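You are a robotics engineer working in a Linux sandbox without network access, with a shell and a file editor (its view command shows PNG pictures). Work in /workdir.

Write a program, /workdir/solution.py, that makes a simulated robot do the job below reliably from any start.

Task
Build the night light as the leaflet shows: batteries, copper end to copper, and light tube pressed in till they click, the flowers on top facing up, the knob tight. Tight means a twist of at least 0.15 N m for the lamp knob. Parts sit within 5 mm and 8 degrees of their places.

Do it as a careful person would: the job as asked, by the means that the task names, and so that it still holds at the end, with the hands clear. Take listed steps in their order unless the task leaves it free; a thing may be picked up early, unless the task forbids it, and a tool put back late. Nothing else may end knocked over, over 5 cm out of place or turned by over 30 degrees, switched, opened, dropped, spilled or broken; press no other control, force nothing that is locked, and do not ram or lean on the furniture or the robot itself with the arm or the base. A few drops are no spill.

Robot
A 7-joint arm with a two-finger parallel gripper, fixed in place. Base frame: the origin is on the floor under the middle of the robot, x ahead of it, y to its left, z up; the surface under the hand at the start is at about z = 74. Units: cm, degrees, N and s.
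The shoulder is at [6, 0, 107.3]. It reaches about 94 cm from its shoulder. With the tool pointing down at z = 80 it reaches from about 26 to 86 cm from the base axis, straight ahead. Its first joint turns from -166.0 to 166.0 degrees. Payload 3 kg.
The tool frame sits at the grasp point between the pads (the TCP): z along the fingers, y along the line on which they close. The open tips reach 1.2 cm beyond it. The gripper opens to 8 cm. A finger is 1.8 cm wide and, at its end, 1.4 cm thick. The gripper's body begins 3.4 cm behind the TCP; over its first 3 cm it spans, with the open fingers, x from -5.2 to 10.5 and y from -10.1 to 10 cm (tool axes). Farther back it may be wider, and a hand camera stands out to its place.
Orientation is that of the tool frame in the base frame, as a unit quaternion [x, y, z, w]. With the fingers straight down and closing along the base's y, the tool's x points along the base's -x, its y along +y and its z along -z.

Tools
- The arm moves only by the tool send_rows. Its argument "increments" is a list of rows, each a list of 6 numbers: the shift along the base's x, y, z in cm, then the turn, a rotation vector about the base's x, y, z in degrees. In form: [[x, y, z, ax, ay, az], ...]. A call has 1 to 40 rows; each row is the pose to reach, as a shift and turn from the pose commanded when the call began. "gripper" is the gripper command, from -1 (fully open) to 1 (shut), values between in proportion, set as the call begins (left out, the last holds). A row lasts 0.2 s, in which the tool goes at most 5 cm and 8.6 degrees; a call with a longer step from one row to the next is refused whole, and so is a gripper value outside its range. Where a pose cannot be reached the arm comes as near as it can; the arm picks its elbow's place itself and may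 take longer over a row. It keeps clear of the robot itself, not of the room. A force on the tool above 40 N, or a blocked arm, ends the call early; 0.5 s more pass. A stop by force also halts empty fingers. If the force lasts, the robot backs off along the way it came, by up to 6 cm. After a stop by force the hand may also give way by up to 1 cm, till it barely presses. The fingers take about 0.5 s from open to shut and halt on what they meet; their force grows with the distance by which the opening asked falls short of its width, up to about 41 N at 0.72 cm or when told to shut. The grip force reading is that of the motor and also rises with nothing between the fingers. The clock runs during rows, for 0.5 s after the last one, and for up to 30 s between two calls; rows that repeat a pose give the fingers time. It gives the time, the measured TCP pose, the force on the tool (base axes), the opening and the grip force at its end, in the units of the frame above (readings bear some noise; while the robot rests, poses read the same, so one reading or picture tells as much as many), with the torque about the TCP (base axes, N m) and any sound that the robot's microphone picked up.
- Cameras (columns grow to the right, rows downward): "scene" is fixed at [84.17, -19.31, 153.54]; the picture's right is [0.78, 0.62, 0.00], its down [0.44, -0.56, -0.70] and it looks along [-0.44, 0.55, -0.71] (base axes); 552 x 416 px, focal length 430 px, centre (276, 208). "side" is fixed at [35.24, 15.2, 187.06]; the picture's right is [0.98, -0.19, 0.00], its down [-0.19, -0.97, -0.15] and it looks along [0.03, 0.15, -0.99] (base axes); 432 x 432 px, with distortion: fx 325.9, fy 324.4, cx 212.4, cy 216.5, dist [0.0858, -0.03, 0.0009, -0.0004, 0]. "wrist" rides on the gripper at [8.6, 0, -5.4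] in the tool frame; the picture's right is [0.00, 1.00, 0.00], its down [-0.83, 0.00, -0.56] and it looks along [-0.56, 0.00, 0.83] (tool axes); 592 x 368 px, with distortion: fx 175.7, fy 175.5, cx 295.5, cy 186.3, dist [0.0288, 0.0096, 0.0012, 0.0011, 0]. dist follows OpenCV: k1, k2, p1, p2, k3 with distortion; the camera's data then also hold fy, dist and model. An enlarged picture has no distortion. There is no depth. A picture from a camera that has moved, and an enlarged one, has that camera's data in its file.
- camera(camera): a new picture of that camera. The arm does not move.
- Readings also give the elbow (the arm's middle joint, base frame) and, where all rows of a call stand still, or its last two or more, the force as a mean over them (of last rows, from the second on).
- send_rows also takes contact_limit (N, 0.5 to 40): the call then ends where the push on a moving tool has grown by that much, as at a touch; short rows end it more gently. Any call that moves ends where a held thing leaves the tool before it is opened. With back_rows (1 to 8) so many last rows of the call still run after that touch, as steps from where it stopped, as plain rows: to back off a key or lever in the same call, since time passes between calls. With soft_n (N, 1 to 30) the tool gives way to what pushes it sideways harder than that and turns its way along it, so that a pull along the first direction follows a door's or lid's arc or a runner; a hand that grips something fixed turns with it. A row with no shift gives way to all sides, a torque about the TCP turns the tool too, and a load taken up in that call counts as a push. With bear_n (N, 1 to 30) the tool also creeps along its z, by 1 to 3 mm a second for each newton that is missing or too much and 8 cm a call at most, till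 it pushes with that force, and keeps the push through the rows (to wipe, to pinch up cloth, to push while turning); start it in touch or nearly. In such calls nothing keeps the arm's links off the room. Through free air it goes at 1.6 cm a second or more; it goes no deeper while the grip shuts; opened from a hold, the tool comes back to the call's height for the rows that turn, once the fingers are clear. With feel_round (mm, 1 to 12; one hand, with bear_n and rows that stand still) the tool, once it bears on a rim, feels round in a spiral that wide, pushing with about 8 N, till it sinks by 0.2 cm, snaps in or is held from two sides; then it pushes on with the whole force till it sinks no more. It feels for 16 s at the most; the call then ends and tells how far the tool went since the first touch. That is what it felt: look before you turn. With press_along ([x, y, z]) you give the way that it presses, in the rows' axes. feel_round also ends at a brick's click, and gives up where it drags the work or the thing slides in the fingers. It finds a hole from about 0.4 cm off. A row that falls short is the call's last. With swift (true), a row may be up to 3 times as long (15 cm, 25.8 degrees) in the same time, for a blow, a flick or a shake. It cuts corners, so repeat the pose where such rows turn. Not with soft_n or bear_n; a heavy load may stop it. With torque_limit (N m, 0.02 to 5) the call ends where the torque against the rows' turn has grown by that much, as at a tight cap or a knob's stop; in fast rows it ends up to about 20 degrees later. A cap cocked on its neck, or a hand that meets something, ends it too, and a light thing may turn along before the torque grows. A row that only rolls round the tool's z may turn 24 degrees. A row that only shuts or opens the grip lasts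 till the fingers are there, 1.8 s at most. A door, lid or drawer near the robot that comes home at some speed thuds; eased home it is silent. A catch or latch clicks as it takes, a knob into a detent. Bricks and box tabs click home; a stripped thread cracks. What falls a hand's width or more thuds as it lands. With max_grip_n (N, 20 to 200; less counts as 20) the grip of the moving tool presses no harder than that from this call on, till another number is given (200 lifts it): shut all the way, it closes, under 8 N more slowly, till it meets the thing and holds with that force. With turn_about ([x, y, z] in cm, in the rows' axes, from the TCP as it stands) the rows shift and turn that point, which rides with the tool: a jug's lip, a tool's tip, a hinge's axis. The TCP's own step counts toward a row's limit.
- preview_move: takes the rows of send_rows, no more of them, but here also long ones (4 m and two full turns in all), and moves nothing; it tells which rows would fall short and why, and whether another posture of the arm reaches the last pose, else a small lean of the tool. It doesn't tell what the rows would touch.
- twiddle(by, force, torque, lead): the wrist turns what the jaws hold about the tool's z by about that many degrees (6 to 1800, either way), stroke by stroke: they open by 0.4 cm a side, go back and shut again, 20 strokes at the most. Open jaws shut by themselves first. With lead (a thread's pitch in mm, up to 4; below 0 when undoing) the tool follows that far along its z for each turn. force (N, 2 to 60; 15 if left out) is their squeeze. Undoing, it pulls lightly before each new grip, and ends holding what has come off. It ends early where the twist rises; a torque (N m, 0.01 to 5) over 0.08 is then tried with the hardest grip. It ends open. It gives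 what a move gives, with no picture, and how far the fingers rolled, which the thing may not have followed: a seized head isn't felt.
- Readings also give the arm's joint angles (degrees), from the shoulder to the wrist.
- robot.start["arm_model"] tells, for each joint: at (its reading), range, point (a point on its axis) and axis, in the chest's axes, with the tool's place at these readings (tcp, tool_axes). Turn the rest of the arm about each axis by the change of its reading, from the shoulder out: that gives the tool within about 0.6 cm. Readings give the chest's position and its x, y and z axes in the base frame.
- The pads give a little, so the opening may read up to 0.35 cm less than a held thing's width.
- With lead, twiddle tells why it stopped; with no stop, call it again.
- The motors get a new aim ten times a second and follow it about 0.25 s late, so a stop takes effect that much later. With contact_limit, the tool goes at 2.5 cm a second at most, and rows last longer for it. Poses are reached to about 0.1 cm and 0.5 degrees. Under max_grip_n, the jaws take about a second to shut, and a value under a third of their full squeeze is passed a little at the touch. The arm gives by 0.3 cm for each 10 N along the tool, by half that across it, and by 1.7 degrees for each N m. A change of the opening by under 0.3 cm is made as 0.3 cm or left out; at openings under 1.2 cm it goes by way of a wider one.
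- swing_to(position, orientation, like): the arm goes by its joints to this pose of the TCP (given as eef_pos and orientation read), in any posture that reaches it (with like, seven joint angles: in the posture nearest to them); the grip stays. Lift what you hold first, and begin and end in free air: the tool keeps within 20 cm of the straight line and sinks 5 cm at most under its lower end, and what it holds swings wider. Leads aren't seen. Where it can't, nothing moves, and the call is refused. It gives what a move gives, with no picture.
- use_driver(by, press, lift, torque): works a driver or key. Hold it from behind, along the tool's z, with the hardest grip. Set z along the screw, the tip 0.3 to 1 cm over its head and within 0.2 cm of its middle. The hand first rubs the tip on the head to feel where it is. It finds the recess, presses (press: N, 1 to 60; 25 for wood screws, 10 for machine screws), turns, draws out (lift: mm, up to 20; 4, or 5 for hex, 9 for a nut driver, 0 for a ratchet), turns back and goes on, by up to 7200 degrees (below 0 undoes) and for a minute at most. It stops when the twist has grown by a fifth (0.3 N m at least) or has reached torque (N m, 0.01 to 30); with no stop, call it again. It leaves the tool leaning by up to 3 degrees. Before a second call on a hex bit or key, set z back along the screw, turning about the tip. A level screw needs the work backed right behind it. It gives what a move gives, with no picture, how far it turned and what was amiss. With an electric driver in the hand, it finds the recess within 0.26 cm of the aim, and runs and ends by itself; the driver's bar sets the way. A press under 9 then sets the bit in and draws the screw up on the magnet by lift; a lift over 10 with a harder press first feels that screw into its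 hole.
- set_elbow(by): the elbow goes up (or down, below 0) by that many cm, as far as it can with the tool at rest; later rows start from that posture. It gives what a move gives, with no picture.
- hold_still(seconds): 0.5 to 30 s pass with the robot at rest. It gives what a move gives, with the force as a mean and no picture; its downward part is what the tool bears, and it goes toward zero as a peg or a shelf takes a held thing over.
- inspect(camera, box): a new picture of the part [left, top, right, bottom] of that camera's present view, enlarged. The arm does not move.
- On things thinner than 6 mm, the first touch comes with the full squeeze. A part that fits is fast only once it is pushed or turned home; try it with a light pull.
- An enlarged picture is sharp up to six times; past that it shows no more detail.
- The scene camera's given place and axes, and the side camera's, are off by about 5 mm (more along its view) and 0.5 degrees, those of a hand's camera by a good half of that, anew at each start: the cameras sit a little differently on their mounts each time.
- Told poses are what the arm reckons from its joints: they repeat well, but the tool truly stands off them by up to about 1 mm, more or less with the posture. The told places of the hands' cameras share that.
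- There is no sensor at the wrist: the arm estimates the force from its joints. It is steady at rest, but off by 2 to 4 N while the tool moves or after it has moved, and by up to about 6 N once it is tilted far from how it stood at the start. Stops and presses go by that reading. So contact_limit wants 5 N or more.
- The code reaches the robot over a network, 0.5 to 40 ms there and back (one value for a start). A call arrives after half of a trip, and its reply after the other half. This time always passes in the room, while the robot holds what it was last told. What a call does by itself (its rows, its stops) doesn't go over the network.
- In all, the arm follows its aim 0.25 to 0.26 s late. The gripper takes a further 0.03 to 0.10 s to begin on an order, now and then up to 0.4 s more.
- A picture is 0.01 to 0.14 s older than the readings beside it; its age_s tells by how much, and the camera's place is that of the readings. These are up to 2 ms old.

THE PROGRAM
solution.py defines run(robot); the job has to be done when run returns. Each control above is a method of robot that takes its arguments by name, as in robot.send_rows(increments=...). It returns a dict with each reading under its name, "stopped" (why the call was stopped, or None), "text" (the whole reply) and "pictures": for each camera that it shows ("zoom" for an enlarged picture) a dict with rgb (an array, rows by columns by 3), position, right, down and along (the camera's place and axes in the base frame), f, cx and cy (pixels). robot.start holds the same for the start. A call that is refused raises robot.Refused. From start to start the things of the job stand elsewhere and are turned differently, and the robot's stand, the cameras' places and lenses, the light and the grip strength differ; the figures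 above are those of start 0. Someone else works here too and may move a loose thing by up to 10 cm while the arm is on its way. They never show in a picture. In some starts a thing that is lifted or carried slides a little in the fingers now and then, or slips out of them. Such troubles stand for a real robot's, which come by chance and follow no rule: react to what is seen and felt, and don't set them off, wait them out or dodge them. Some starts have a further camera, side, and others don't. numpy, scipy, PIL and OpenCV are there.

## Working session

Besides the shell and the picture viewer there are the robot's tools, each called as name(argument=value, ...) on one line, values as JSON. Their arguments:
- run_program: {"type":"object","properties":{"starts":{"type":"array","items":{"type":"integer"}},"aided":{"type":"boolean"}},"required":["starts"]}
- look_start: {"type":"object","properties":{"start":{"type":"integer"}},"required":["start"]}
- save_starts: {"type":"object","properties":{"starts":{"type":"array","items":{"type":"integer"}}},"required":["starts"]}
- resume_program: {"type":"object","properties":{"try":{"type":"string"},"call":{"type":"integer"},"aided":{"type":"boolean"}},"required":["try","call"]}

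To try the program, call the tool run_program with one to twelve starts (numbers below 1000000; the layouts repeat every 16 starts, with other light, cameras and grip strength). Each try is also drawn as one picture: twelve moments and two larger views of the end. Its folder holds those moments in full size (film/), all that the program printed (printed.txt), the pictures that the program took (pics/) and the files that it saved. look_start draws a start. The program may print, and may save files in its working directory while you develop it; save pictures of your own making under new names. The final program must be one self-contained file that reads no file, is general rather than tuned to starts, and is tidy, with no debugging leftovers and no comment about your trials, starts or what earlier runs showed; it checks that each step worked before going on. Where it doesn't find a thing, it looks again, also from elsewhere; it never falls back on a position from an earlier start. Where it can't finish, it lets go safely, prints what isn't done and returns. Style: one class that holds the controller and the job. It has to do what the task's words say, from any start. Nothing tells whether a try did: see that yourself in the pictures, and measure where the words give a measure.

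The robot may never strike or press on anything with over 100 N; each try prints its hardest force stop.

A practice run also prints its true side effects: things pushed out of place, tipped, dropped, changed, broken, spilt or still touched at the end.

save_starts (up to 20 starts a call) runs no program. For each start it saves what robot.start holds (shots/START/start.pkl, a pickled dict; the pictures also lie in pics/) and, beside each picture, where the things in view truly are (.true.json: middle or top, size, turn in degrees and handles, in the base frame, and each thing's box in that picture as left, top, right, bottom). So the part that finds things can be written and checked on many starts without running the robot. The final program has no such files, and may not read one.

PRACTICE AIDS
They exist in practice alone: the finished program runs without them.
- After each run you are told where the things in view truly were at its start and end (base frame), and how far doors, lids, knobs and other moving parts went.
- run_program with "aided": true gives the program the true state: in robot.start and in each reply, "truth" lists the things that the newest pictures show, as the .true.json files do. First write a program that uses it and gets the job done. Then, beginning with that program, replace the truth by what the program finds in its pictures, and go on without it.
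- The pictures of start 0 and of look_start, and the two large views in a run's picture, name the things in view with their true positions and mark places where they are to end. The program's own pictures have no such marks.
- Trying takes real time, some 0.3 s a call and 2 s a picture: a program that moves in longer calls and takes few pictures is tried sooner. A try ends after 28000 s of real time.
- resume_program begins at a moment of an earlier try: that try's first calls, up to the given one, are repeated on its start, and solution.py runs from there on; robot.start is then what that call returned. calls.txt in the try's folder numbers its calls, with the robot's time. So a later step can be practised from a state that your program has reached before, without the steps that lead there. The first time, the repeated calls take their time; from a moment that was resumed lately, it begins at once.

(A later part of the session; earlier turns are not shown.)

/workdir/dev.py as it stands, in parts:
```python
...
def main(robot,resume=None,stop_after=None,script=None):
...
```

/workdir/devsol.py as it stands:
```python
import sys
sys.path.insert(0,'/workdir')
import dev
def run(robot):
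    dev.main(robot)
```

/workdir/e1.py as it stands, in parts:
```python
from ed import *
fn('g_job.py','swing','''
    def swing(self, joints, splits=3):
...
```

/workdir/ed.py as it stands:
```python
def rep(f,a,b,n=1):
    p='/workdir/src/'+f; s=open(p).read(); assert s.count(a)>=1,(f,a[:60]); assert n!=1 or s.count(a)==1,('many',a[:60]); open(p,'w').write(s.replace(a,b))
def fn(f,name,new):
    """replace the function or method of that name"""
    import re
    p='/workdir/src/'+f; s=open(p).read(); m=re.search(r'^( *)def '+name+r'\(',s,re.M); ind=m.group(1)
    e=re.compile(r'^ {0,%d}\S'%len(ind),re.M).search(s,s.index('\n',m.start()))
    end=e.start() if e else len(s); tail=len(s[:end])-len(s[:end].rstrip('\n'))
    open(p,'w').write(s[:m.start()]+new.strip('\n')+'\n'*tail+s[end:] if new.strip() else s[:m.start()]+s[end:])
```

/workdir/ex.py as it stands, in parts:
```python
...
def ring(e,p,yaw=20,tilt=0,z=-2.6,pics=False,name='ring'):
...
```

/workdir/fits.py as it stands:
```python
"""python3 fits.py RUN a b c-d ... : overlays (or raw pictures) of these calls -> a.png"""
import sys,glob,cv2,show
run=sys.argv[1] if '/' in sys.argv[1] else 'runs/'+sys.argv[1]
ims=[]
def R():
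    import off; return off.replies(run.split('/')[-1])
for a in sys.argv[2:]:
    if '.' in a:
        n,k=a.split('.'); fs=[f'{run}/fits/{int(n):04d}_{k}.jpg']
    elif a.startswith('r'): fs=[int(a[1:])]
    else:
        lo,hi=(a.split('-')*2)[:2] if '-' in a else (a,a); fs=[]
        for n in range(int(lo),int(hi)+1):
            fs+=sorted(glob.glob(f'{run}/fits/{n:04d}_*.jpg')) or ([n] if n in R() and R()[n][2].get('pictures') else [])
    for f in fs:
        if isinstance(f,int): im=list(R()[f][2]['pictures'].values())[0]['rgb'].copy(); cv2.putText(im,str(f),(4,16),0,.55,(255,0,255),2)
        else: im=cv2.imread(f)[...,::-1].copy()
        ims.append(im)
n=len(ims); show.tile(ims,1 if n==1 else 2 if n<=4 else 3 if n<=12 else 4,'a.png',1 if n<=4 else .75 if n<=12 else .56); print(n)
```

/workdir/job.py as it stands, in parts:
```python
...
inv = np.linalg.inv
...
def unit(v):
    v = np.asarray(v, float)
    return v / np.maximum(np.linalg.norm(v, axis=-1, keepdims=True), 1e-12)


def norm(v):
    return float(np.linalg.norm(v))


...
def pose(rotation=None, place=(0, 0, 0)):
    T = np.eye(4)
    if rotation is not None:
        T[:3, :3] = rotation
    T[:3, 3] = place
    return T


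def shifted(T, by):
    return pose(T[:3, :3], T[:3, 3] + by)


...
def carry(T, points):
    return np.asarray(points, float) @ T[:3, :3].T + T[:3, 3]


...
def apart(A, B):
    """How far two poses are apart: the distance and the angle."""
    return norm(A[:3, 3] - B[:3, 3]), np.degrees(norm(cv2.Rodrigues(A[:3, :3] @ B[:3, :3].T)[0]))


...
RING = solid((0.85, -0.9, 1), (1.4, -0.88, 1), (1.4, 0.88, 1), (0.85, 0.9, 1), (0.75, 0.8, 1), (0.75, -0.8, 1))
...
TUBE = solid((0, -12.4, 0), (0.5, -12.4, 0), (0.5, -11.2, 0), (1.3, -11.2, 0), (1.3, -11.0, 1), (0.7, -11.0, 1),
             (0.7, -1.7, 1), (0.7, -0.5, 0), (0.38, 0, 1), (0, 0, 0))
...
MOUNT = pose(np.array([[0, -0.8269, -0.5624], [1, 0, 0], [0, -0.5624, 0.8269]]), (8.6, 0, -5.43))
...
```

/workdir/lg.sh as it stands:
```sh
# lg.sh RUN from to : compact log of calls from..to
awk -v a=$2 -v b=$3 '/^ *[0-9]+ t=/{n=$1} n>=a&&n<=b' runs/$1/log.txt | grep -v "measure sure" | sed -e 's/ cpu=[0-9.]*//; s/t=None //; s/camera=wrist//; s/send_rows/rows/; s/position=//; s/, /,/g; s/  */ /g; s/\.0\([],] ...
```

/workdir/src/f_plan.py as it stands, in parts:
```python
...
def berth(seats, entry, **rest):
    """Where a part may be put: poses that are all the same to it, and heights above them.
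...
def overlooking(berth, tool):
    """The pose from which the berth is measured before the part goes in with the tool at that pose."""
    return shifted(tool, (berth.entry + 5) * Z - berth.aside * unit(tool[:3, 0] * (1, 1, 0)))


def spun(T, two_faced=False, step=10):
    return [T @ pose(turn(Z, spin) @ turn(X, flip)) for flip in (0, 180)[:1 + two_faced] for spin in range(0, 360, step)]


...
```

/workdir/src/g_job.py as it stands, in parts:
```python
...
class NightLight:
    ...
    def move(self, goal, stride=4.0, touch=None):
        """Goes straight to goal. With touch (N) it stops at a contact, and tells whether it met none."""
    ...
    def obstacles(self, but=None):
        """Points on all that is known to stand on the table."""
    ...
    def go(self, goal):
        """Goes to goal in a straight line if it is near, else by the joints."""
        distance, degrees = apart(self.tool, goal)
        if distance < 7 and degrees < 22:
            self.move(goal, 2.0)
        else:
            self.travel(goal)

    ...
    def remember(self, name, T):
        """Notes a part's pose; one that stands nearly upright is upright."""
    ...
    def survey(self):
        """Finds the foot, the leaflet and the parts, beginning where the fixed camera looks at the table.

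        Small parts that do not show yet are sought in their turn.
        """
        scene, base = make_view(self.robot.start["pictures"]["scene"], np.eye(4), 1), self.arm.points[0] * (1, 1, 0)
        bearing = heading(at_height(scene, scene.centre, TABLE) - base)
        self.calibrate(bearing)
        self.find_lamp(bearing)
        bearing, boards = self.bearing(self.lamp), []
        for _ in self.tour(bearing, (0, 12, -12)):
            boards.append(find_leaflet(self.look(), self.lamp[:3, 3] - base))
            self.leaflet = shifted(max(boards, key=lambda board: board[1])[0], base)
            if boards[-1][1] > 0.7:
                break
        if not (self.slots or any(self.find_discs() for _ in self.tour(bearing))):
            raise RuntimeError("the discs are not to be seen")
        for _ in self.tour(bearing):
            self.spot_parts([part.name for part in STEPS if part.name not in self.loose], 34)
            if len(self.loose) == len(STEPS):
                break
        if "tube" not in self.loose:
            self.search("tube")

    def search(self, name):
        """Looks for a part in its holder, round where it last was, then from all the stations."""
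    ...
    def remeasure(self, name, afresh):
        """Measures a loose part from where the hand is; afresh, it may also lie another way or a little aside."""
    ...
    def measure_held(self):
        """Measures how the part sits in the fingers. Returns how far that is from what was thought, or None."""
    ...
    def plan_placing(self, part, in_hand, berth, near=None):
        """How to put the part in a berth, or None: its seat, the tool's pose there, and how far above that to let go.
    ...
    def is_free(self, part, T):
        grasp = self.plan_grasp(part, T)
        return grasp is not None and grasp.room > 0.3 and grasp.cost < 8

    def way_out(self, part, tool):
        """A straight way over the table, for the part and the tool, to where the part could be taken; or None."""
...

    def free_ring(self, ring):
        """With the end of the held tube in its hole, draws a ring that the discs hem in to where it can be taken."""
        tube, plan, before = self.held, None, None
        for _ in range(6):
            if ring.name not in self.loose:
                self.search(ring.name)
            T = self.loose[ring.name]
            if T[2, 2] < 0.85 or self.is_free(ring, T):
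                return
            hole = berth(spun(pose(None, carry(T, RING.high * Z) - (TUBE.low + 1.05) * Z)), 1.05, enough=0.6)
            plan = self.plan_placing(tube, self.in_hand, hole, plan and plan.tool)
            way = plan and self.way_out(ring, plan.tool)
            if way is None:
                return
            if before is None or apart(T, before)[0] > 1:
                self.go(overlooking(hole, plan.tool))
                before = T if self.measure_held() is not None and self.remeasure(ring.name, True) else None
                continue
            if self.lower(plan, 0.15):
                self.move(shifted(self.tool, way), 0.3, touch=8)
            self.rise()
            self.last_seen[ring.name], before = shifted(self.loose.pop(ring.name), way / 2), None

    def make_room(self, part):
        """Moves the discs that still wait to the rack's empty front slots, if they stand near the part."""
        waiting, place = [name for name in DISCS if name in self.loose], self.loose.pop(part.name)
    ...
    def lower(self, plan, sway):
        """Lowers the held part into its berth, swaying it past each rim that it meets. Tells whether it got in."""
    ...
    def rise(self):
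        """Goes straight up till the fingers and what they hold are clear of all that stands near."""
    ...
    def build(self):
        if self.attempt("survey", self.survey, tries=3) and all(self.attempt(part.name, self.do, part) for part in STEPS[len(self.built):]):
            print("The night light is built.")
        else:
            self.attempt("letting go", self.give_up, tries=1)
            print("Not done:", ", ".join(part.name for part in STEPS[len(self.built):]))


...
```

```bash
cd /workdir && grep "===\|!!!" runs/026_start10/log.txt; sh lg.sh 026_start10 162 215 150 | grep -v "fit[0-9]\|camera$\|inspect" | head -70
```

```text
=== do tube (state 151)
=== do red ring (state 304)
=== do mirror disc 1 (state 338)
=== do orange ring (state 365)
 162 t=210.3 rows n=1 to=[0,0,3,0,0,0] -> p=[20.74,60.59,91.01] F=[-1,0.8,-0.4] w=1.32 
 163 t=214.4 swing_to [53.6,15.3,108] like=[18,-8,-0,127,-0,61,0] -> p=[53.59,15.36,107.98] F=[-1.3,0.8,0.2] w=1.32 
 164 camera 
 165 t=217.8 swing_to [36.2,39.8,108] like=[53,-8,-0,127,-0,61,0] -> p=[36.32,39.74,108.03] F=[-1.5,2.1,-2.5] w=1.32 
 166 camera 
 167 t=220.3 swing_to [12.3,49.6,108] like=[83,-8,-0,127,-0,61,0] -> p=[12.31,49.56,107.98] F=[-0.4,-0.5,-1] w=1.32 
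 168 camera 
 169 t=225.1 swing_to [47.7,50,109.2] like=[49,10,1,105,0,51,-90] -> p=[47.63,50,109.16] F=[-1.7,0.7,-0.8] w=1.32 
 170 t=227.9 swing_to [80.3,23.8,108] like=[18,30,-0,84,-0,42,-180] -> p=[80.31,23.93,107.98] F=[-3.9,0.3,-1.5] w=1.32 
 171 camera 
 172 t=230.9 swing_to [53.2,62.1,108] like=[53,30,-0,84,-0,42,-180] -> p=[53.05,62.2,108.06] F=[-2.1,-0.1,-1.4] w=1.32 
 173 camera 
 remember red ring [81.23 21.27 75.28] axis [ 0. -0. 1.] | ERR [ 0.33 -0.43 -0.42] truth yaw 134.0 tilt 0
 175 t=266.9 swing_to [81.2,21.3,91] like=[16,55,0,56,-0,68,-4] -> p=[81.19,21.31,91.05] F=[-2.9,0.9,1.3] w=1.32 
 held tube moved 0.15 in_hand [ 0.02 0.01 -2.6 ] axis [-0. 0. -1.] | ERR [0.03 0.01 0.15] truth yaw -100.0 tilt 0
 178 t=269.7 swing_to [81.2,21.2,97] like=[16,53,-1,52,1,75,-5] -> p=[81.15,21.2,96.96] F=[-0.5,0.2,1] w=1.32 
 179 t=271.8 swing_to [68.1,28.6,104.1] like=[25,25,-0,88,-0,67,54] -> p=[68.09,28.62,104.05] F=[-1,0.1,-0.7] w=1.32 
 180 camera 
 181 t=277.0 swing_to [84.1,11.1,97.5] like=[8,56,0,46,-0,78,-98] -> p=[84.06,11.14,97.51] F=[-2.3,0.3,-0.3] w=1.32 
 182 camera 
 183 t=283.3 swing_to [78.4,31.4,97.5] like=[23,56,0,46,-0,78,98] -> p=[78.33,31.43,97.45] F=[-0.8,0.6,0] w=1.32 
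 184 camera 
 185 t=287.1 swing_to [53.6,15.3,108] like=[18,-8,-0,127,-0,61,0] -> p=[53.58,15.28,108.03] F=[-0.9,0.9,1.1] w=1.32 
 186 camera 
 187 t=289.4 swing_to [36.2,39.8,108] like=[53,-8,-0,127,-0,61,0] -> p=[36.13,39.89,108.02] F=[0.4,-0.8,0.1] w=1.32 
 188 camera 
 189 t=292.3 swing_to [12.3,49.6,108] like=[83,-8,-0,127,-0,61,0] -> p=[12.31,49.61,108] F=[-2.5,0,0.7] w=1.32 
 190 camera 
 191 t=295.9 swing_to [47.6,50.1,109.2] like=[49,11,1,105,0,52,-90] -> p=[47.68,50.07,109.19] F=[-1.8,2.9,-0.5] w=1.32 
 192 t=298.7 swing_to [80.3,23.8,108] like=[18,30,-0,84,-0,42,-180] -> p=[80.3,23.8,108] F=[-2.2,1.7,-2] w=1.32 
 193 camera 
 194 t=301.2 swing_to [53.2,62.1,108] like=[53,30,-0,84,-0,42,-180] -> p=[53.18,62.13,108.01] F=[0,0.4,-1.4] w=1.32 
 195 camera 
 remember red ring [81.23 21.25 75.3 ] axis [ 0. -0. 1.] | ERR [ 0.33 -0.45 -0.4 ] truth yaw 134.0 tilt 0
 197 t=331.3 swing_to [81.3,21.3,91] like=[16,55,-0,57,0,68,-5] -> p=[81.25,21.24,90.97] F=[-0.3,2.1,-0.7] w=1.32 
 held tube moved 0.02 in_hand [-0. 0.01 -2.59] axis [-0. 0. -1.] | ERR [ 0.05 -0.03 0.17] truth yaw -101.0 tilt 0
 200 t=334.0 swing_to [81.2,21.2,97] like=[17,53,-2,53,2,74,-5] -> p=[81.23,21.2,96.97] F=[-2,1.2,-0.7] w=1.32 
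 201 t=336.1 swing_to [68.1,28.6,104.1] like=[25,25,-0,88,-0,67,54] -> p=[68.15,28.62,104.09] F=[-0.8,0.1,0] w=1.32 
 202 camera 
 203 t=341.2 swing_to [84.1,11.1,97.5] like=[8,56,0,46,-0,78,-98] -> p=[84.21,11.16,97.45] F=[-2.3,0.8,1] w=1.32 
 204 camera 
 205 t=347.3 swing_to [78.4,31.4,97.5] like=[23,56,0,46,-0,78,98] -> p=[78.47,31.43,97.46] F=[-0.9,0.3,-0.8] w=1.32 
 206 camera 
 207 t=350.9 swing_to [53.6,15.3,108] like=[18,-8,-0,127,-0,61,0] -> p=[53.61,15.27,107.97] F=[-1.5,0.6,0.9] w=1.32 
 208 camera 
 209 t=353.4 swing_to [36.2,39.8,108] like=[53,-8,-0,127,-0,61,0] -> p=[36.2,39.85,107.99] F=[-1.7,-0.4,-1.5] w=1.32 
 210 camera 
 211 t=355.5 swing_to [12.3,49.6,108] like=[83,-8,-0,127,-0,61,0] -> p=[12.29,49.58,108.03] F=[-0.2,0,-0.1] w=1.32 
 212 camera 
 213 t=358.9 swing_to [47.6,50.1,109.2] like=[49,11,1,105,0,52,-90] -> p=[47.63,50.03,109.13] F=[-2.1,1.4,-0.1] w=1.32 
 214 t=362.5 swing_to [80.3,23.8,108] like=[18,30,-0,84,-0,42,-180] -> p=[80.25,23.82,108.03] F=[-2.1,1.9,-1.9] w=1.32 
 215 camera 
```

```bash
cd /workdir && sh lg.sh 026_start10 176 177 150; sh lg.sh 026_start10 304 325 150 | grep -v "camera$\|inspect" | head -40; python3 fits.py 026_start10 r171 r173 174 177 r180 r182
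```

```text
 176 inspect 
 fit0 measure_held score 0.76 at [81.11 21.21 91.1 ] axis [-0.01 -0.01 -1. ]
 held tube moved 0.15 in_hand [ 0.02 0.01 -2.6 ] axis [-0. 0. -1.] | ERR [0.03 0.01 0.15] truth yaw -100.0 tilt 0
 177 inspect 
 fit0 measure score 0.16 at [81.54 21.26 75.11] axis [0.23 0.08 0.97]
 fit1 measure score 0.37 at [81.98 22.19 75.48] axis [-0.88 -0.37 -0.3 ]
 fit0 measure score 0.82 at [41.45 46.71 90.81] axis [0.01 0.01 1. ]
=== do red ring (state 304)
 305 t=640.2 rows n=1 to=[0,0,0,0,0,0] gripper=-0.96 -> p=[41.34,46.6,95.24] F=[-1.2,0.5,-1.4] w=7.83 
 306 t=646.2 swing_to [80.8,25.2,91] like=[20,58,0,53,-9,69,-179] -> p=[80.89,25.14,91.03] F=[-1.4,0.1,-0.2] w=7.83 
 307 t=647.2 swing_to [80.8,25.2,85] like=[20,62,0,54,-9,64,-178] -> p=[80.91,25.14,85.01] F=[-1.7,1,0.8] w=7.83 
 fit0 measure score 0.18 at [81.76 22.09 75.8 ] axis [0.88 0.36 0.32]
 fit1 measure score 0.81 at [80.99 21.67 75.77] axis [-0.01 -0.01 1. ]
 remember red ring [80.99 21.67 75.77] axis [-0. -0. 1.] | ERR [ 0.09 -0.03 0.07] truth yaw 134.0 tilt 0
 309 t=678.0 rows n=1 to=[0,0,0,0,0,0] gripper=-0.96 -> p=[80.91,25.15,85.03] F=[-1.4,1.1,1] w=7.83 
 310 t=680.2 swing_to [80.9,25.2,91] like=[19,58,2,52,-10,70,-178] -> p=[80.92,25.15,91.05] F=[-3,0.9,0.4] w=7.83 
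 311 t=684.3 swing_to [82.2,21.2,91.8] like=[17,58,0,50,-7,71,-31] -> p=[82.24,21.18,91.79] F=[-0.4,1.6,1] w=7.83 
 312 t=685.4 swing_to [82.2,21.2,85.8] like=[17,63,0,51,-7,66,-30] -> p=[82.21,21.23,85.81] F=[-0.7,0.2,0.6] w=7.83 
 fit0 measure score 0.66 at [81.02 21.71 75.71] axis [-0. 0.01 1. ]
 fit1 measure score 0.67 at [81.01 21.7 75.72] axis [-0. 0.01 1. ]
 remember red ring [81.01 21.7 75.72] axis [-0. 0. 1.] | ERR [0.11 0. 0.02] truth yaw 134.0 tilt 0
 314 t=716.1 rows n=1 to=[0,0,0,0,0,0] gripper=-0.9 -> p=[82.22,21.23,85.85] F=[-0.8,0.1,0.8] w=7.83 
 315 t=716.8 rows n=1 to=[0.5,-0.58,-0.88,5.42,1.5,-0.9] -> p=[82.76,20.67,85] F=[-0.3,0.2,1] w=7.83 
 316 t=719.6 rows n=11 to=[-0.02,-0.05,-5.03,-0.02,-0.09,-0.3] contact_limit=6 -> p=[82.77,20.59,79.93] F=[-1,0.5,1.4] w=7.83 
 317 t=720.3 rows n=1 to=[-0.03,0.03,0.04,0.08,-0.04,-0.2] -> p=[82.77,20.59,79.94] F=[-1.1,0.9,0.2] w=7.83 
 fit0 measure score 0.76 at [81.03 21.71 75.81] axis [-0. -0. 1.]
 remember red ring [81.03 21.71 75.81] axis [-0. -0. 1.] | ERR [0.13 0.01 0.11] truth yaw 134.0 tilt 0
 319 t=721.2 rows n=1 to=[-0.03,-0.01,-1.19,-0.01,0.43,0.31] -> p=[82.71,20.55,78.73] F=[-2.3,0.6,1.5] w=7.83 
 320 t=723.0 rows n=6 to=[0.04,0.01,-2.18,-0.02,-0.09,-0.2] contact_limit=6 -> p=[82.71,20.63,76.54] F=[-1.8,0.5,0.3] w=7.83 
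 321 t=724.1 rows n=1 to=[0,0,0,0,0,0] gripper=1.0 max_grip_n=200 -> p=[82.73,20.62,76.59] F=[-1.7,0.4,1] w=2.68 
 322 t=725.6 rows n=5 to=[0,0,3,0,0,0] -> p=[82.75,20.59,79.62] F=[-1.2,1.8,-0.9] w=2.68 
 323 t=727.1 rows n=1 to=[0,0,3,0,0,0] -> p=[82.66,20.6,82.51] F=[-1.2,0.2,0.7] w=2.68 
 324 t=731.8 swing_to [41.5,46.8,102.5] like=[53,9,-0,114,-0,57,-5] -> p=[41.44,46.81,102.45] F=[-2.4,-0.1,-0.1] w=2.61 
 325 t=732.7 swing_to [41.5,46.8,96.5] like=[53,14,-0,117,-0,49,-5] -> p=[41.44,46.81,96.41] F=[-0.7,0,1.2] w=2.61 
7
```

View /workdir/a.png

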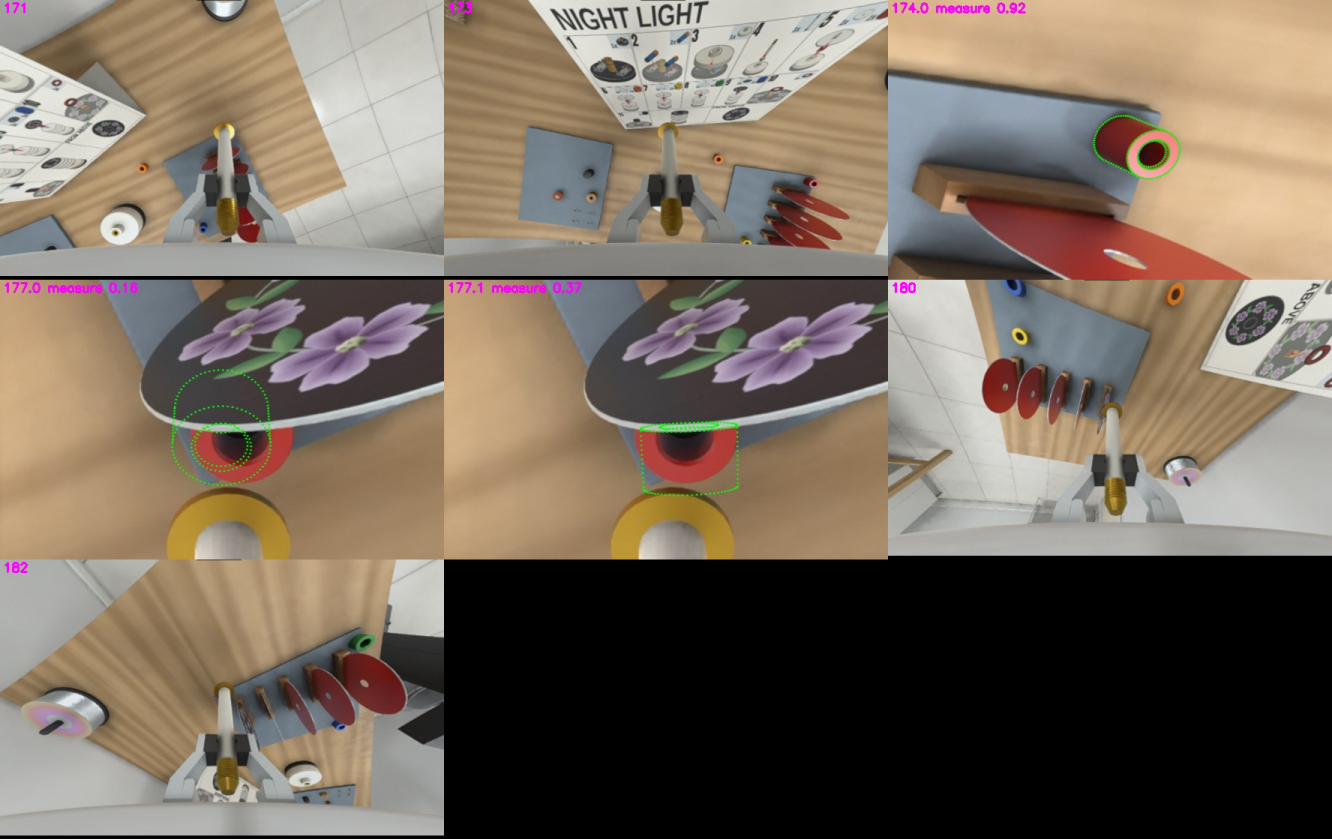

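```bash
cd /workdir && export OMP_NUM_THREADS=1 && python3 - <<'E'
from ed import *
fn('g_job.py','free_ring','''
    def free_ring(self, ring):
        """With the end of the held tube in its hole, draws a ring that the discs hem in to where it can be taken."""
        plan, before = None, None
        for _ in range(6):
            T, points = self.loose.get(ring.name), self.obstacles(ring.name)
            if T is None or T[2, 2] < 0.85 or self.is_free(ring, T):
                return
            seats = [seat for seat in spun(pose(None, carry(T, RING.high * Z) - (TUBE.low + 1.05) * Z))
                     if not hidden(points, shifted(seat @ inv(self.in_hand), 6 * Z), T[:3, 3], 2.5)]
            plan = seats and self.plan_placing(self.held, self.in_hand, berth(seats, 1.05, enough=0.6), plan and plan.tool)
            way = self.way_out(ring, plan.tool) if plan else None
            if way is None:
                return
            if before is None or apart(T, before)[0] > 1:
                self.go(overlooking(plan.berth, plan.tool))
                before = None if self.measure_held() is None else T
            else:
                if self.lower(plan, 0.15):
                    self.move(shifted(self.tool, way), 0.3, touch=8)
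                    self.remember(ring.name, shifted(T, (self.tool - plan.tool)[:3, 3] * (1, 1, 0)))
                before = None
                self.rise()
            self.remeasure(ring.name, True)
''')
fn('f_plan.py','hidden','''
def hidden(points, tool, place, margin=1.6):
    """Whether some of the points stand between the hand's camera and the place."""
    way = (tool @ MOUNT)[:3, 3] - place
    along = (points - place) @ unit(way)
    aside = np.linalg.norm(points - place - along[:, None] * unit(way), axis=1)
    return bool(np.any((along > 1.5) & (along < norm(way)) & (aside < margin)))
''')
rep('g_job.py','''        if "tube" not in self.loose:
            self.search("tube")
''','''        for name in ("tube", "red ring"):
            if name not in self.loose:
                self.search(name)
''')
E
sh build.sh; cat > solution.py <<'E'
import sys
sys.path.insert(0,'/workdir')
import dev
def script(s):
    s.search('red ring'); s.build()
def run(robot):
    dev.main(robot,('025_start10',151),stop_after=5,script=script)
E
```

```text
(no output)
```

resume_program(try="025_start10", call=151, aided=true)

```text
start 10: the program ran to its end; ended at 373 s after 80 calls; force stops 0; side effects: none; picture: runs/027_start10/film.png
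truly, at the start (base frame, cm): lamp foot middle [41.4, 46.6, 76.7], turned -160.0 degrees; battery cover middle [11.3, 82.3, 76.7], turned -147.0 degrees; red ring middle [80.9, 21.7, 75.7], turned 134.0 degrees; mirror disc middle [58.6, 7.0, 81.2], turned -45.0 degrees; orange ring middle [61.9, 45.6, 74.9], turned 37.0 degrees; mirror disc middle [62.6, 10.9, 81.2], turned -45.0 degrees; yellow ring middle [52.6, 15.2, 75.7], turned 80.0 degrees; mirror disc middle [66.6, 14.9, 81.2], turned -45.0 degrees; green ring middle [59.7, 1.3, 75.7], turned -13.0 degrees; mirror disc middle [70.5, 18.8, 81.2], turned -45.0 degrees; blue ring middle [47.0, 20.5, 75.7], turned 147.0 degrees; violet flower disc middle [74.5, 22.8, 81.2], turned -45.0 degrees; fibre washer middle [12.9, 67.5, 75.9], turned -50.0 degrees; lamp battery middle [4.9, 65.0, 75.5], turned -134.0 degrees; lamp battery middle [27.4, 60.3, 75.3], turned 34.0 degrees; light tube middle [20.8, 60.4, 81.3], turned -50.0 degrees
truly, at the end (base frame, cm): lamp foot middle [41.4, 46.6, 76.7], turned -160.0 degrees; battery cover middle [41.4, 46.7, 77.5], turned -178.0 degrees; red ring middle [41.3, 46.7, 80.7], turned 15.0 degrees; mirror disc middle [58.6, 7.0, 81.2], turned -45.0 degrees; orange ring middle [61.9, 45.6, 74.9], turned 37.0 degrees; mirror disc middle [62.6, 10.9, 81.2], turned -45.0 degrees; yellow ring middle [52.6, 15.2, 75.7], turned 80.0 degrees; mirror disc middle [66.6, 14.9, 81.2], turned -45.0 degrees; green ring middle [59.7, 1.3, 75.7], turned -13.0 degrees; mirror disc middle [70.5, 18.8, 81.2], turned -45.0 degrees; blue ring middle [47.0, 20.5, 75.7], turned 147.0 degrees; violet flower disc middle [74.5, 22.8, 81.2], turned -45.0 degrees; fibre washer middle [12.9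, 67.5, 75.9], turned -50.0 degrees; light tube middle [41.4, 46.6, 84.6], turned -71.0 degrees; lamp knob middle [25.5, 67.3, 75.8], turned -93.0 degrees; lamp leaflet middle [66.7, 68.0, 87.3], turned -33.0 degrees
stopped as asked
calls 231 time 373.4
```

```bash
cd /workdir && sh lg.sh 027_start10 172 215 150 | grep -v "fit[0-9]\|camera$\|inspect" | head -48
```

```text
 172 t=229.5 rows n=5 to=[0,0,3,0,0,0] -> p=[20.8,60.6,88.03] F=[-0.9,1.9,-1.1] w=1.32 
 173 t=230.2 rows n=1 to=[0,0,3,0,0,0] -> p=[20.78,60.57,90.93] F=[-1.6,2.1,0.1] w=1.32 
 174 t=259.7 swing_to [81.1,21.8,91.5] like=[16,55,-0,56,0,69,46] -> p=[81.06,21.75,91.59] F=[-0.9,0.3,-0.4] w=1.32 
 held tube moved 0.18 in_hand [ 0.03 -0. -2.63] axis [-0.01 -0. -1. ] | ERR [ 0.07 -0.07 0.12] truth yaw -150.0 tilt 0
 remember red ring [80.99 21.69 75.75] axis [ 0. -0. 1.] | ERR [ 0.09 -0.01 0.05] truth yaw 134.0 tilt 0
 177 t=288.7 rows n=2 to=[-0.02,-0.04,-3.97,-0.15,-0.46,0.12] -> p=[81.04,21.77,87.55] F=[-1.2,0.5,0.2] w=1.32 
 178 t=289.4 rows n=1 to=[0,-0.06,-0.83,-0.25,0.05,0.01] -> p=[81.03,21.72,86.77] F=[-0.6,0.8,0.2] w=1.32 
 179 t=291.3 rows n=7 to=[0,0,-0.31,0,0,0] -> p=[81.02,21.69,86.46] F=[-0.9,-0.9,0.8] w=1.32 
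 180 t=293.3 rows n=7 to=[0,0,-0.31,0,0,0] -> p=[81.04,21.67,86.11] F=[-2.8,-0.5,-0.1] w=1.32 
 181 t=295.2 rows n=7 to=[0,0,-0.31,0,0,0] -> p=[80.97,21.67,85.76] F=[-1.5,0.9,0.6] w=1.32 
 182 t=297.1 rows n=7 to=[0,0,-0.31,0,0,0] -> p=[81.01,21.67,85.52] F=[-2.5,1.1,0.6] w=1.32 
 lowered True sway 0.15 left 0.15 release 0.00 entry 1.05
 183 t=303.9 rows n=31 to=[0,-9,0,0,0,0] contact_limit=8 -> p=[81.06,12.69,85.51] F=[-2.3,1.7,-1.2] w=1.32 
 remember red ring [81. 12.67 75.75] axis [ 0. -0. 1.] | ERR [ 0. -0.33 0.85] truth yaw 123.0 tilt 0
 184 t=306.0 rows n=8 to=[0,0,15.09,0,0,0] -> p=[81.01,12.72,100.58] F=[-1.4,1.5,-1.5] w=1.32 
 remember red ring [81.31 12.76 74.47] axis [-0.25 0.1 0.96] | ERR [ 0.31 -0.24 -0.43] truth yaw 123.0 tilt 0
 186 t=311.8 swing_to [41.4,46.7,99.3] like=[53,11,0,116,-0,52,4] -> p=[41.35,46.66,99.34] F=[-0.3,-0.1,0.2] w=1.32 
 187 t=312.7 swing_to [41.4,46.7,93.3] like=[53,16,-0,119,-0,44,4] -> p=[41.37,46.69,93.34] F=[-1.6,0.6,0.4] w=1.32 
 held tube moved 0.02 in_hand [ 0.05 0.01 -2.63] axis [-0.01 0. -1. ] | ERR [0.02 0.04 0.06] truth yaw -71.0 tilt 0
 lamp ok [41.37 46.63 74.09] yaw -160.9 tilt 0.00 | ERR [-0.03 0.03 -2.61] truth yaw -160.0 tilt 0
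 190 t=314.2 rows n=2 to=[0.08,0.08,-2.75,0.28,0.14,0.17] -> p=[41.49,46.76,90.56] F=[-0.2,0.4,1.1] w=1.32 
 191 t=314.9 rows n=1 to=[-0.04,0.01,-0.87,-0.09,-0.15,-0.2] -> p=[41.37,46.72,89.68] F=[-2.8,0.5,1.8] w=1.32 
 192 t=316.8 rows n=7 to=[0,0,-0.3,0,0,0] -> p=[41.45,46.72,89.4] F=[-1,0.6,0.7] w=1.32 
 193 t=318.8 rows n=7 to=[0,0,-0.3,0,0,0] -> p=[41.43,46.76,89.14] F=[-1,0.5,-0.4] w=1.32 
 194 t=320.7 rows n=7 to=[0,0,-0.3,0,0,0] -> p=[41.43,46.77,88.78] F=[-1.2,0.9,0] w=1.32 
 195 t=322.6 rows n=7 to=[0,0,-0.3,0,0,0] -> p=[41.41,46.77,88.49] F=[-2.5,0,0.2] w=1.32 
 196 t=323.4 rows n=1 to=[0.04,0,-0.15,-0.13,0.21,0.17] contact_limit=6 -> p=[41.42,46.8,88.41] F=[-1.5,0,3.5] w=1.32 
 lowered True sway 0.15 left 0.17 release 0.10 entry 1.15
 197 t=324.3 rows n=2 to=[0,0,-0.25,0,0,0] -> p=[41.44,46.81,88.4] F=[-2,-0.5,8.2] w=1.32 
 198 t=325.2 rows n=2 to=[0,0,-0.25,0,0,0] -> p=[41.47,46.84,88.39] F=[-1.9,-2.6,11.2] w=1.32 
 199 t=326.1 rows n=2 to=[0,0,-0.25,0,0,0] -> p=[41.51,46.82,88.39] F=[-2.9,-1.9,16.1] w=1.32 
 200 t=327.1 rows n=2 to=[0,0,-0.25,0,0,0] -> p=[41.48,46.79,88.3] F=[-3.9,-2.8,20.9] w=1.32 heard: snap
 201 t=327.8 rows n=1 to=[0,0,0.7,0,0,0] -> p=[41.48,46.78,88.3] F=[-2,1.2,5.8] w=1.32 
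 202 t=329.1 rows n=1 to=[0,0,0,0,0,0] gripper=0.4 -> p=[41.47,46.77,88.29] F=[-1.1,0.1,1.8] w=2.42 
 203 t=330.5 rows n=4 to=[0,0,7.08,0,0,0] -> p=[41.46,46.73,95.14] F=[-1.5,0.1,-0.5] w=2.42 
=== do red ring (state 204)
 205 t=333.7 rows n=1 to=[0,0,0,0,0,0] gripper=-0.15 -> p=[41.46,46.74,95.14] F=[-1.4,0.2,-0.4] w=4.62 
 206 t=338.8 swing_to [82,12.5,90.4] like=[9,56,-0,56,2,72,-151] -> p=[81.96,12.49,90.42] F=[-1,1.9,-0.9] w=4.62 
 207 t=339.6 swing_to [82,12.5,84.4] like=[9,61,-0,56,2,67,-151] -> p=[82.01,12.52,84.35] F=[-2.2,-1.3,0.5] w=4.62 
 remember red ring [81.04 12.92 74.95] axis [ 0. -0. 1.] | ERR [ 0.04 -0.08 0.05] truth yaw 123.0 tilt 0
 209 t=343.5 rows n=1 to=[-0.41,0.4,-0.23,-0.69,-2.16,0.59] -> p=[81.54,12.88,84.17] F=[-2.3,-0.4,0] w=4.62 
 210 t=344.7 rows n=3 to=[-0.11,0.09,-5.04,-0.01,0.4,-0.24] -> p=[81.46,13.01,79.06] F=[-0.9,0.4,0.5] w=4.62 
 remember red ring [81.08 12.9 75.03] axis [0. 0. 1.] | ERR [ 0.08 -0.1 0.13] truth yaw 123.0 tilt 0
 212 t=345.6 rows n=1 to=[-0.08,-0.01,-1.19,0.03,-0.08,0.23] -> p=[81.35,13.01,77.99] F=[-0.9,0.6,1.4] w=4.62 
 213 t=347.3 rows n=6 to=[-0.05,0.01,-2.32,-0.09,-0.05,-0.35] contact_limit=6 -> p=[81.31,13,75.55] F=[-1.1,1.4,0.6] w=4.62 
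 214 t=348.7 rows n=1 to=[0,0,0,0,0,0] gripper=1.0 max_grip_n=200 -> p=[81.3,12.99,75.52] F=[-1.1,1.4,0.8] w=2.62 
 215 t=350.3 rows n=5 to=[0,0,3,0,0,0] -> p=[81.31,13.01,78.53] F=[-0.3,1.4,-1.4] w=2.62 
```

```bash
cd /workdir && cp job.py solution.py
```

```text
(no output)
```

run_program(starts=[4])

```text
start 4: the program ran to its end; ended at 873 s after 529 calls; force stops 0; side effects: none; picture: runs/028_start4/film.png
truly, at the start (base frame, cm): lamp foot middle [60.6, 40.6, 76.7], turned -108.0 degrees; battery cover middle [31.5, 68.5, 76.7], turned -55.0 degrees; red ring middle [67.2, 18.7, 75.7], turned 133.0 degrees; mirror disc middle [67.7, 5.8, 81.2], turned -45.0 degrees; orange ring middle [78.5, 35.7, 75.4], turned -115.0 degrees; mirror disc middle [71.6, 9.8, 81.2], turned -45.0 degrees; yellow ring middle [63.1, 15.2, 75.7], turned -20.0 degrees; mirror disc middle [75.6, 13.7, 81.2], turned -45.0 degrees; green ring middle [69.5, 23.3, 75.7], turned -125.0 degrees; mirror disc middle [79.6, 17.7, 81.2], turned -45.0 degrees; blue ring middle [57.5, 8.9, 75.4], turned -32.0 degrees; violet flower disc middle [83.5, 21.6, 81.2], turned -45.0 degrees; fibre washer middle [25.2, 59.3, 75.9], turned -39.0 degrees; lamp battery middle [19.9, 70.0, 75.5], turned 158.0 degrees; lamp battery middle [21.5, 48.7, 75.5], turned 147.0 degrees; light tube middle [34.3, 53.9, 81.3], turned -39.0 degrees
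truly, at the end (base frame, cm): lamp foot middle [60.7, 40.7, 76.7], turned -108.0 degrees; battery cover middle [60.7, 40.7, 77.5], turned -93.0 degrees; red ring middle [60.7, 40.7, 80.7], turned -144.0 degrees; mirror disc middle [60.6, 40.7, 81.7], turned 2.0 degrees; orange ring middle [60.7, 40.7, 82.6], turned -136.0 degrees; mirror disc middle [60.6, 40.7, 83.6], turned 6.0 degrees; yellow ring middle [60.6, 40.7, 84.5], turned 29.0 degrees; mirror disc middle [60.7, 40.7, 85.5], turned 4.0 degrees; green ring middle [60.6, 40.7, 86.5], turned -112.0 degrees; mirror disc middle [60.6, 40.7, 87.4], turned 4.0 degrees; blue ring middle [60.7, 40.6, 88.4], turned -46.0 degrees; violet flower disc middle [60.7, 40.7, 89.3], turned 82.0 degrees; fibre washer middle [60.7, 40.7, 89.5], turned -74.0 degrees; lamp battery middle [59.7, 37.5, 76.6], turned -108.0 degrees; lamp battery middle [61.7, 43.8, 76.7], turned -107.0 degrees; light tube middle [60.7, 40.7, 84.6], turned -56.0 degrees
The night light is built.
```

View /workdir/runs/028_start4/film.png

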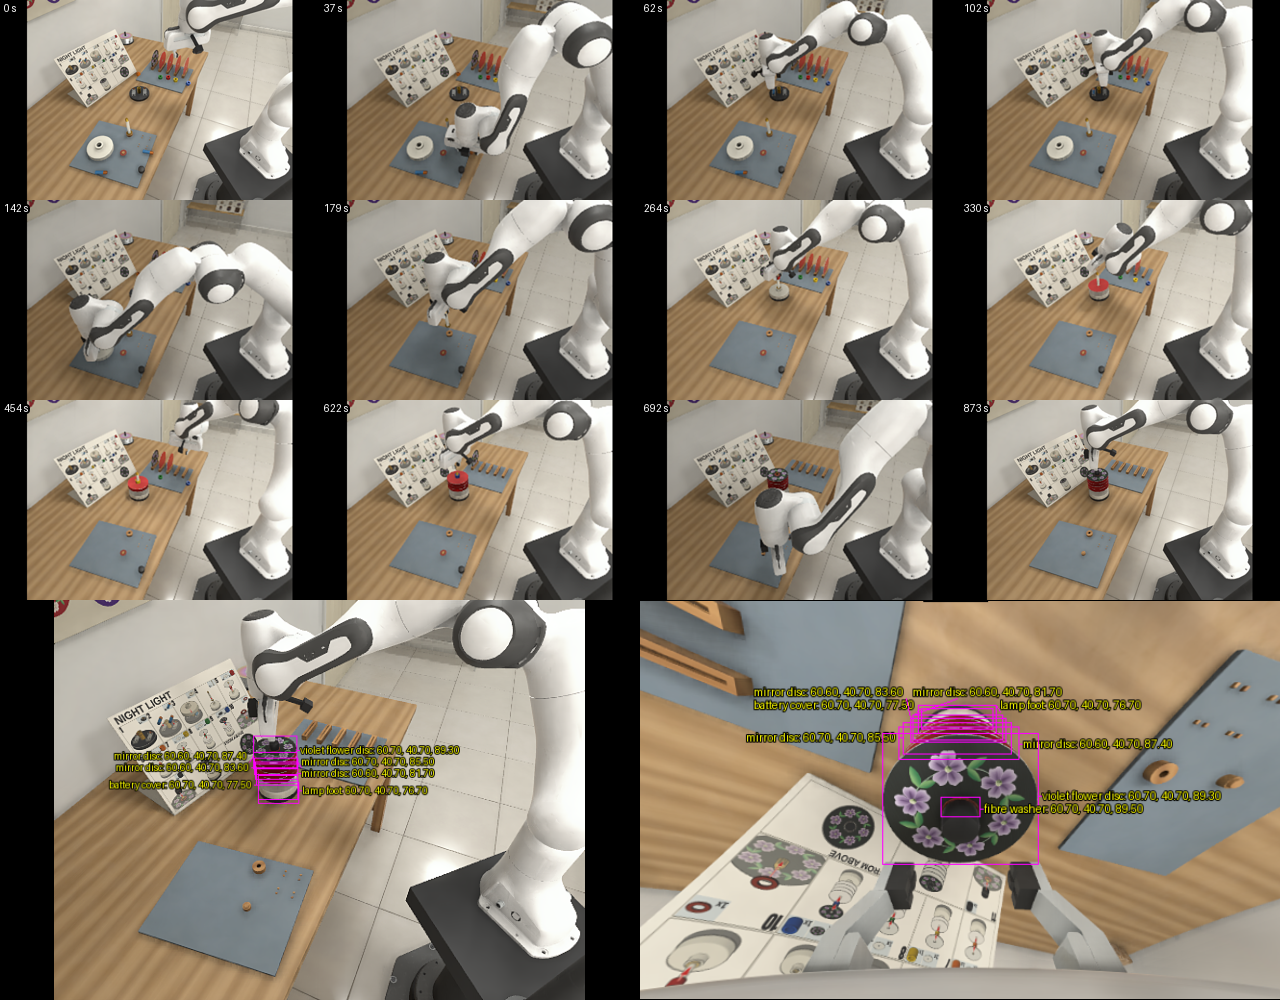

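```bash
cd /workdir && cp job.py fallback1.py; ls runs/028_start4; tail -12 runs/028_start4/calls.txt | cut -c1-250; cp devsol.py solution.py
```

```text
calls.txt
film
film.png
pics
printed.txt
solution.py
518 710.5 s send_rows
519 711.3 s send_rows
520 713.2 s send_rows
521 715.1 s send_rows
522 717.1 s send_rows
523 717.8 s send_rows
524 776.3 s twiddle
525 835.3 s twiddle
526 870.4 s twiddle
527 871.3 s send_rows
528 872.5 s send_rows
529 872.5 s inspect
```

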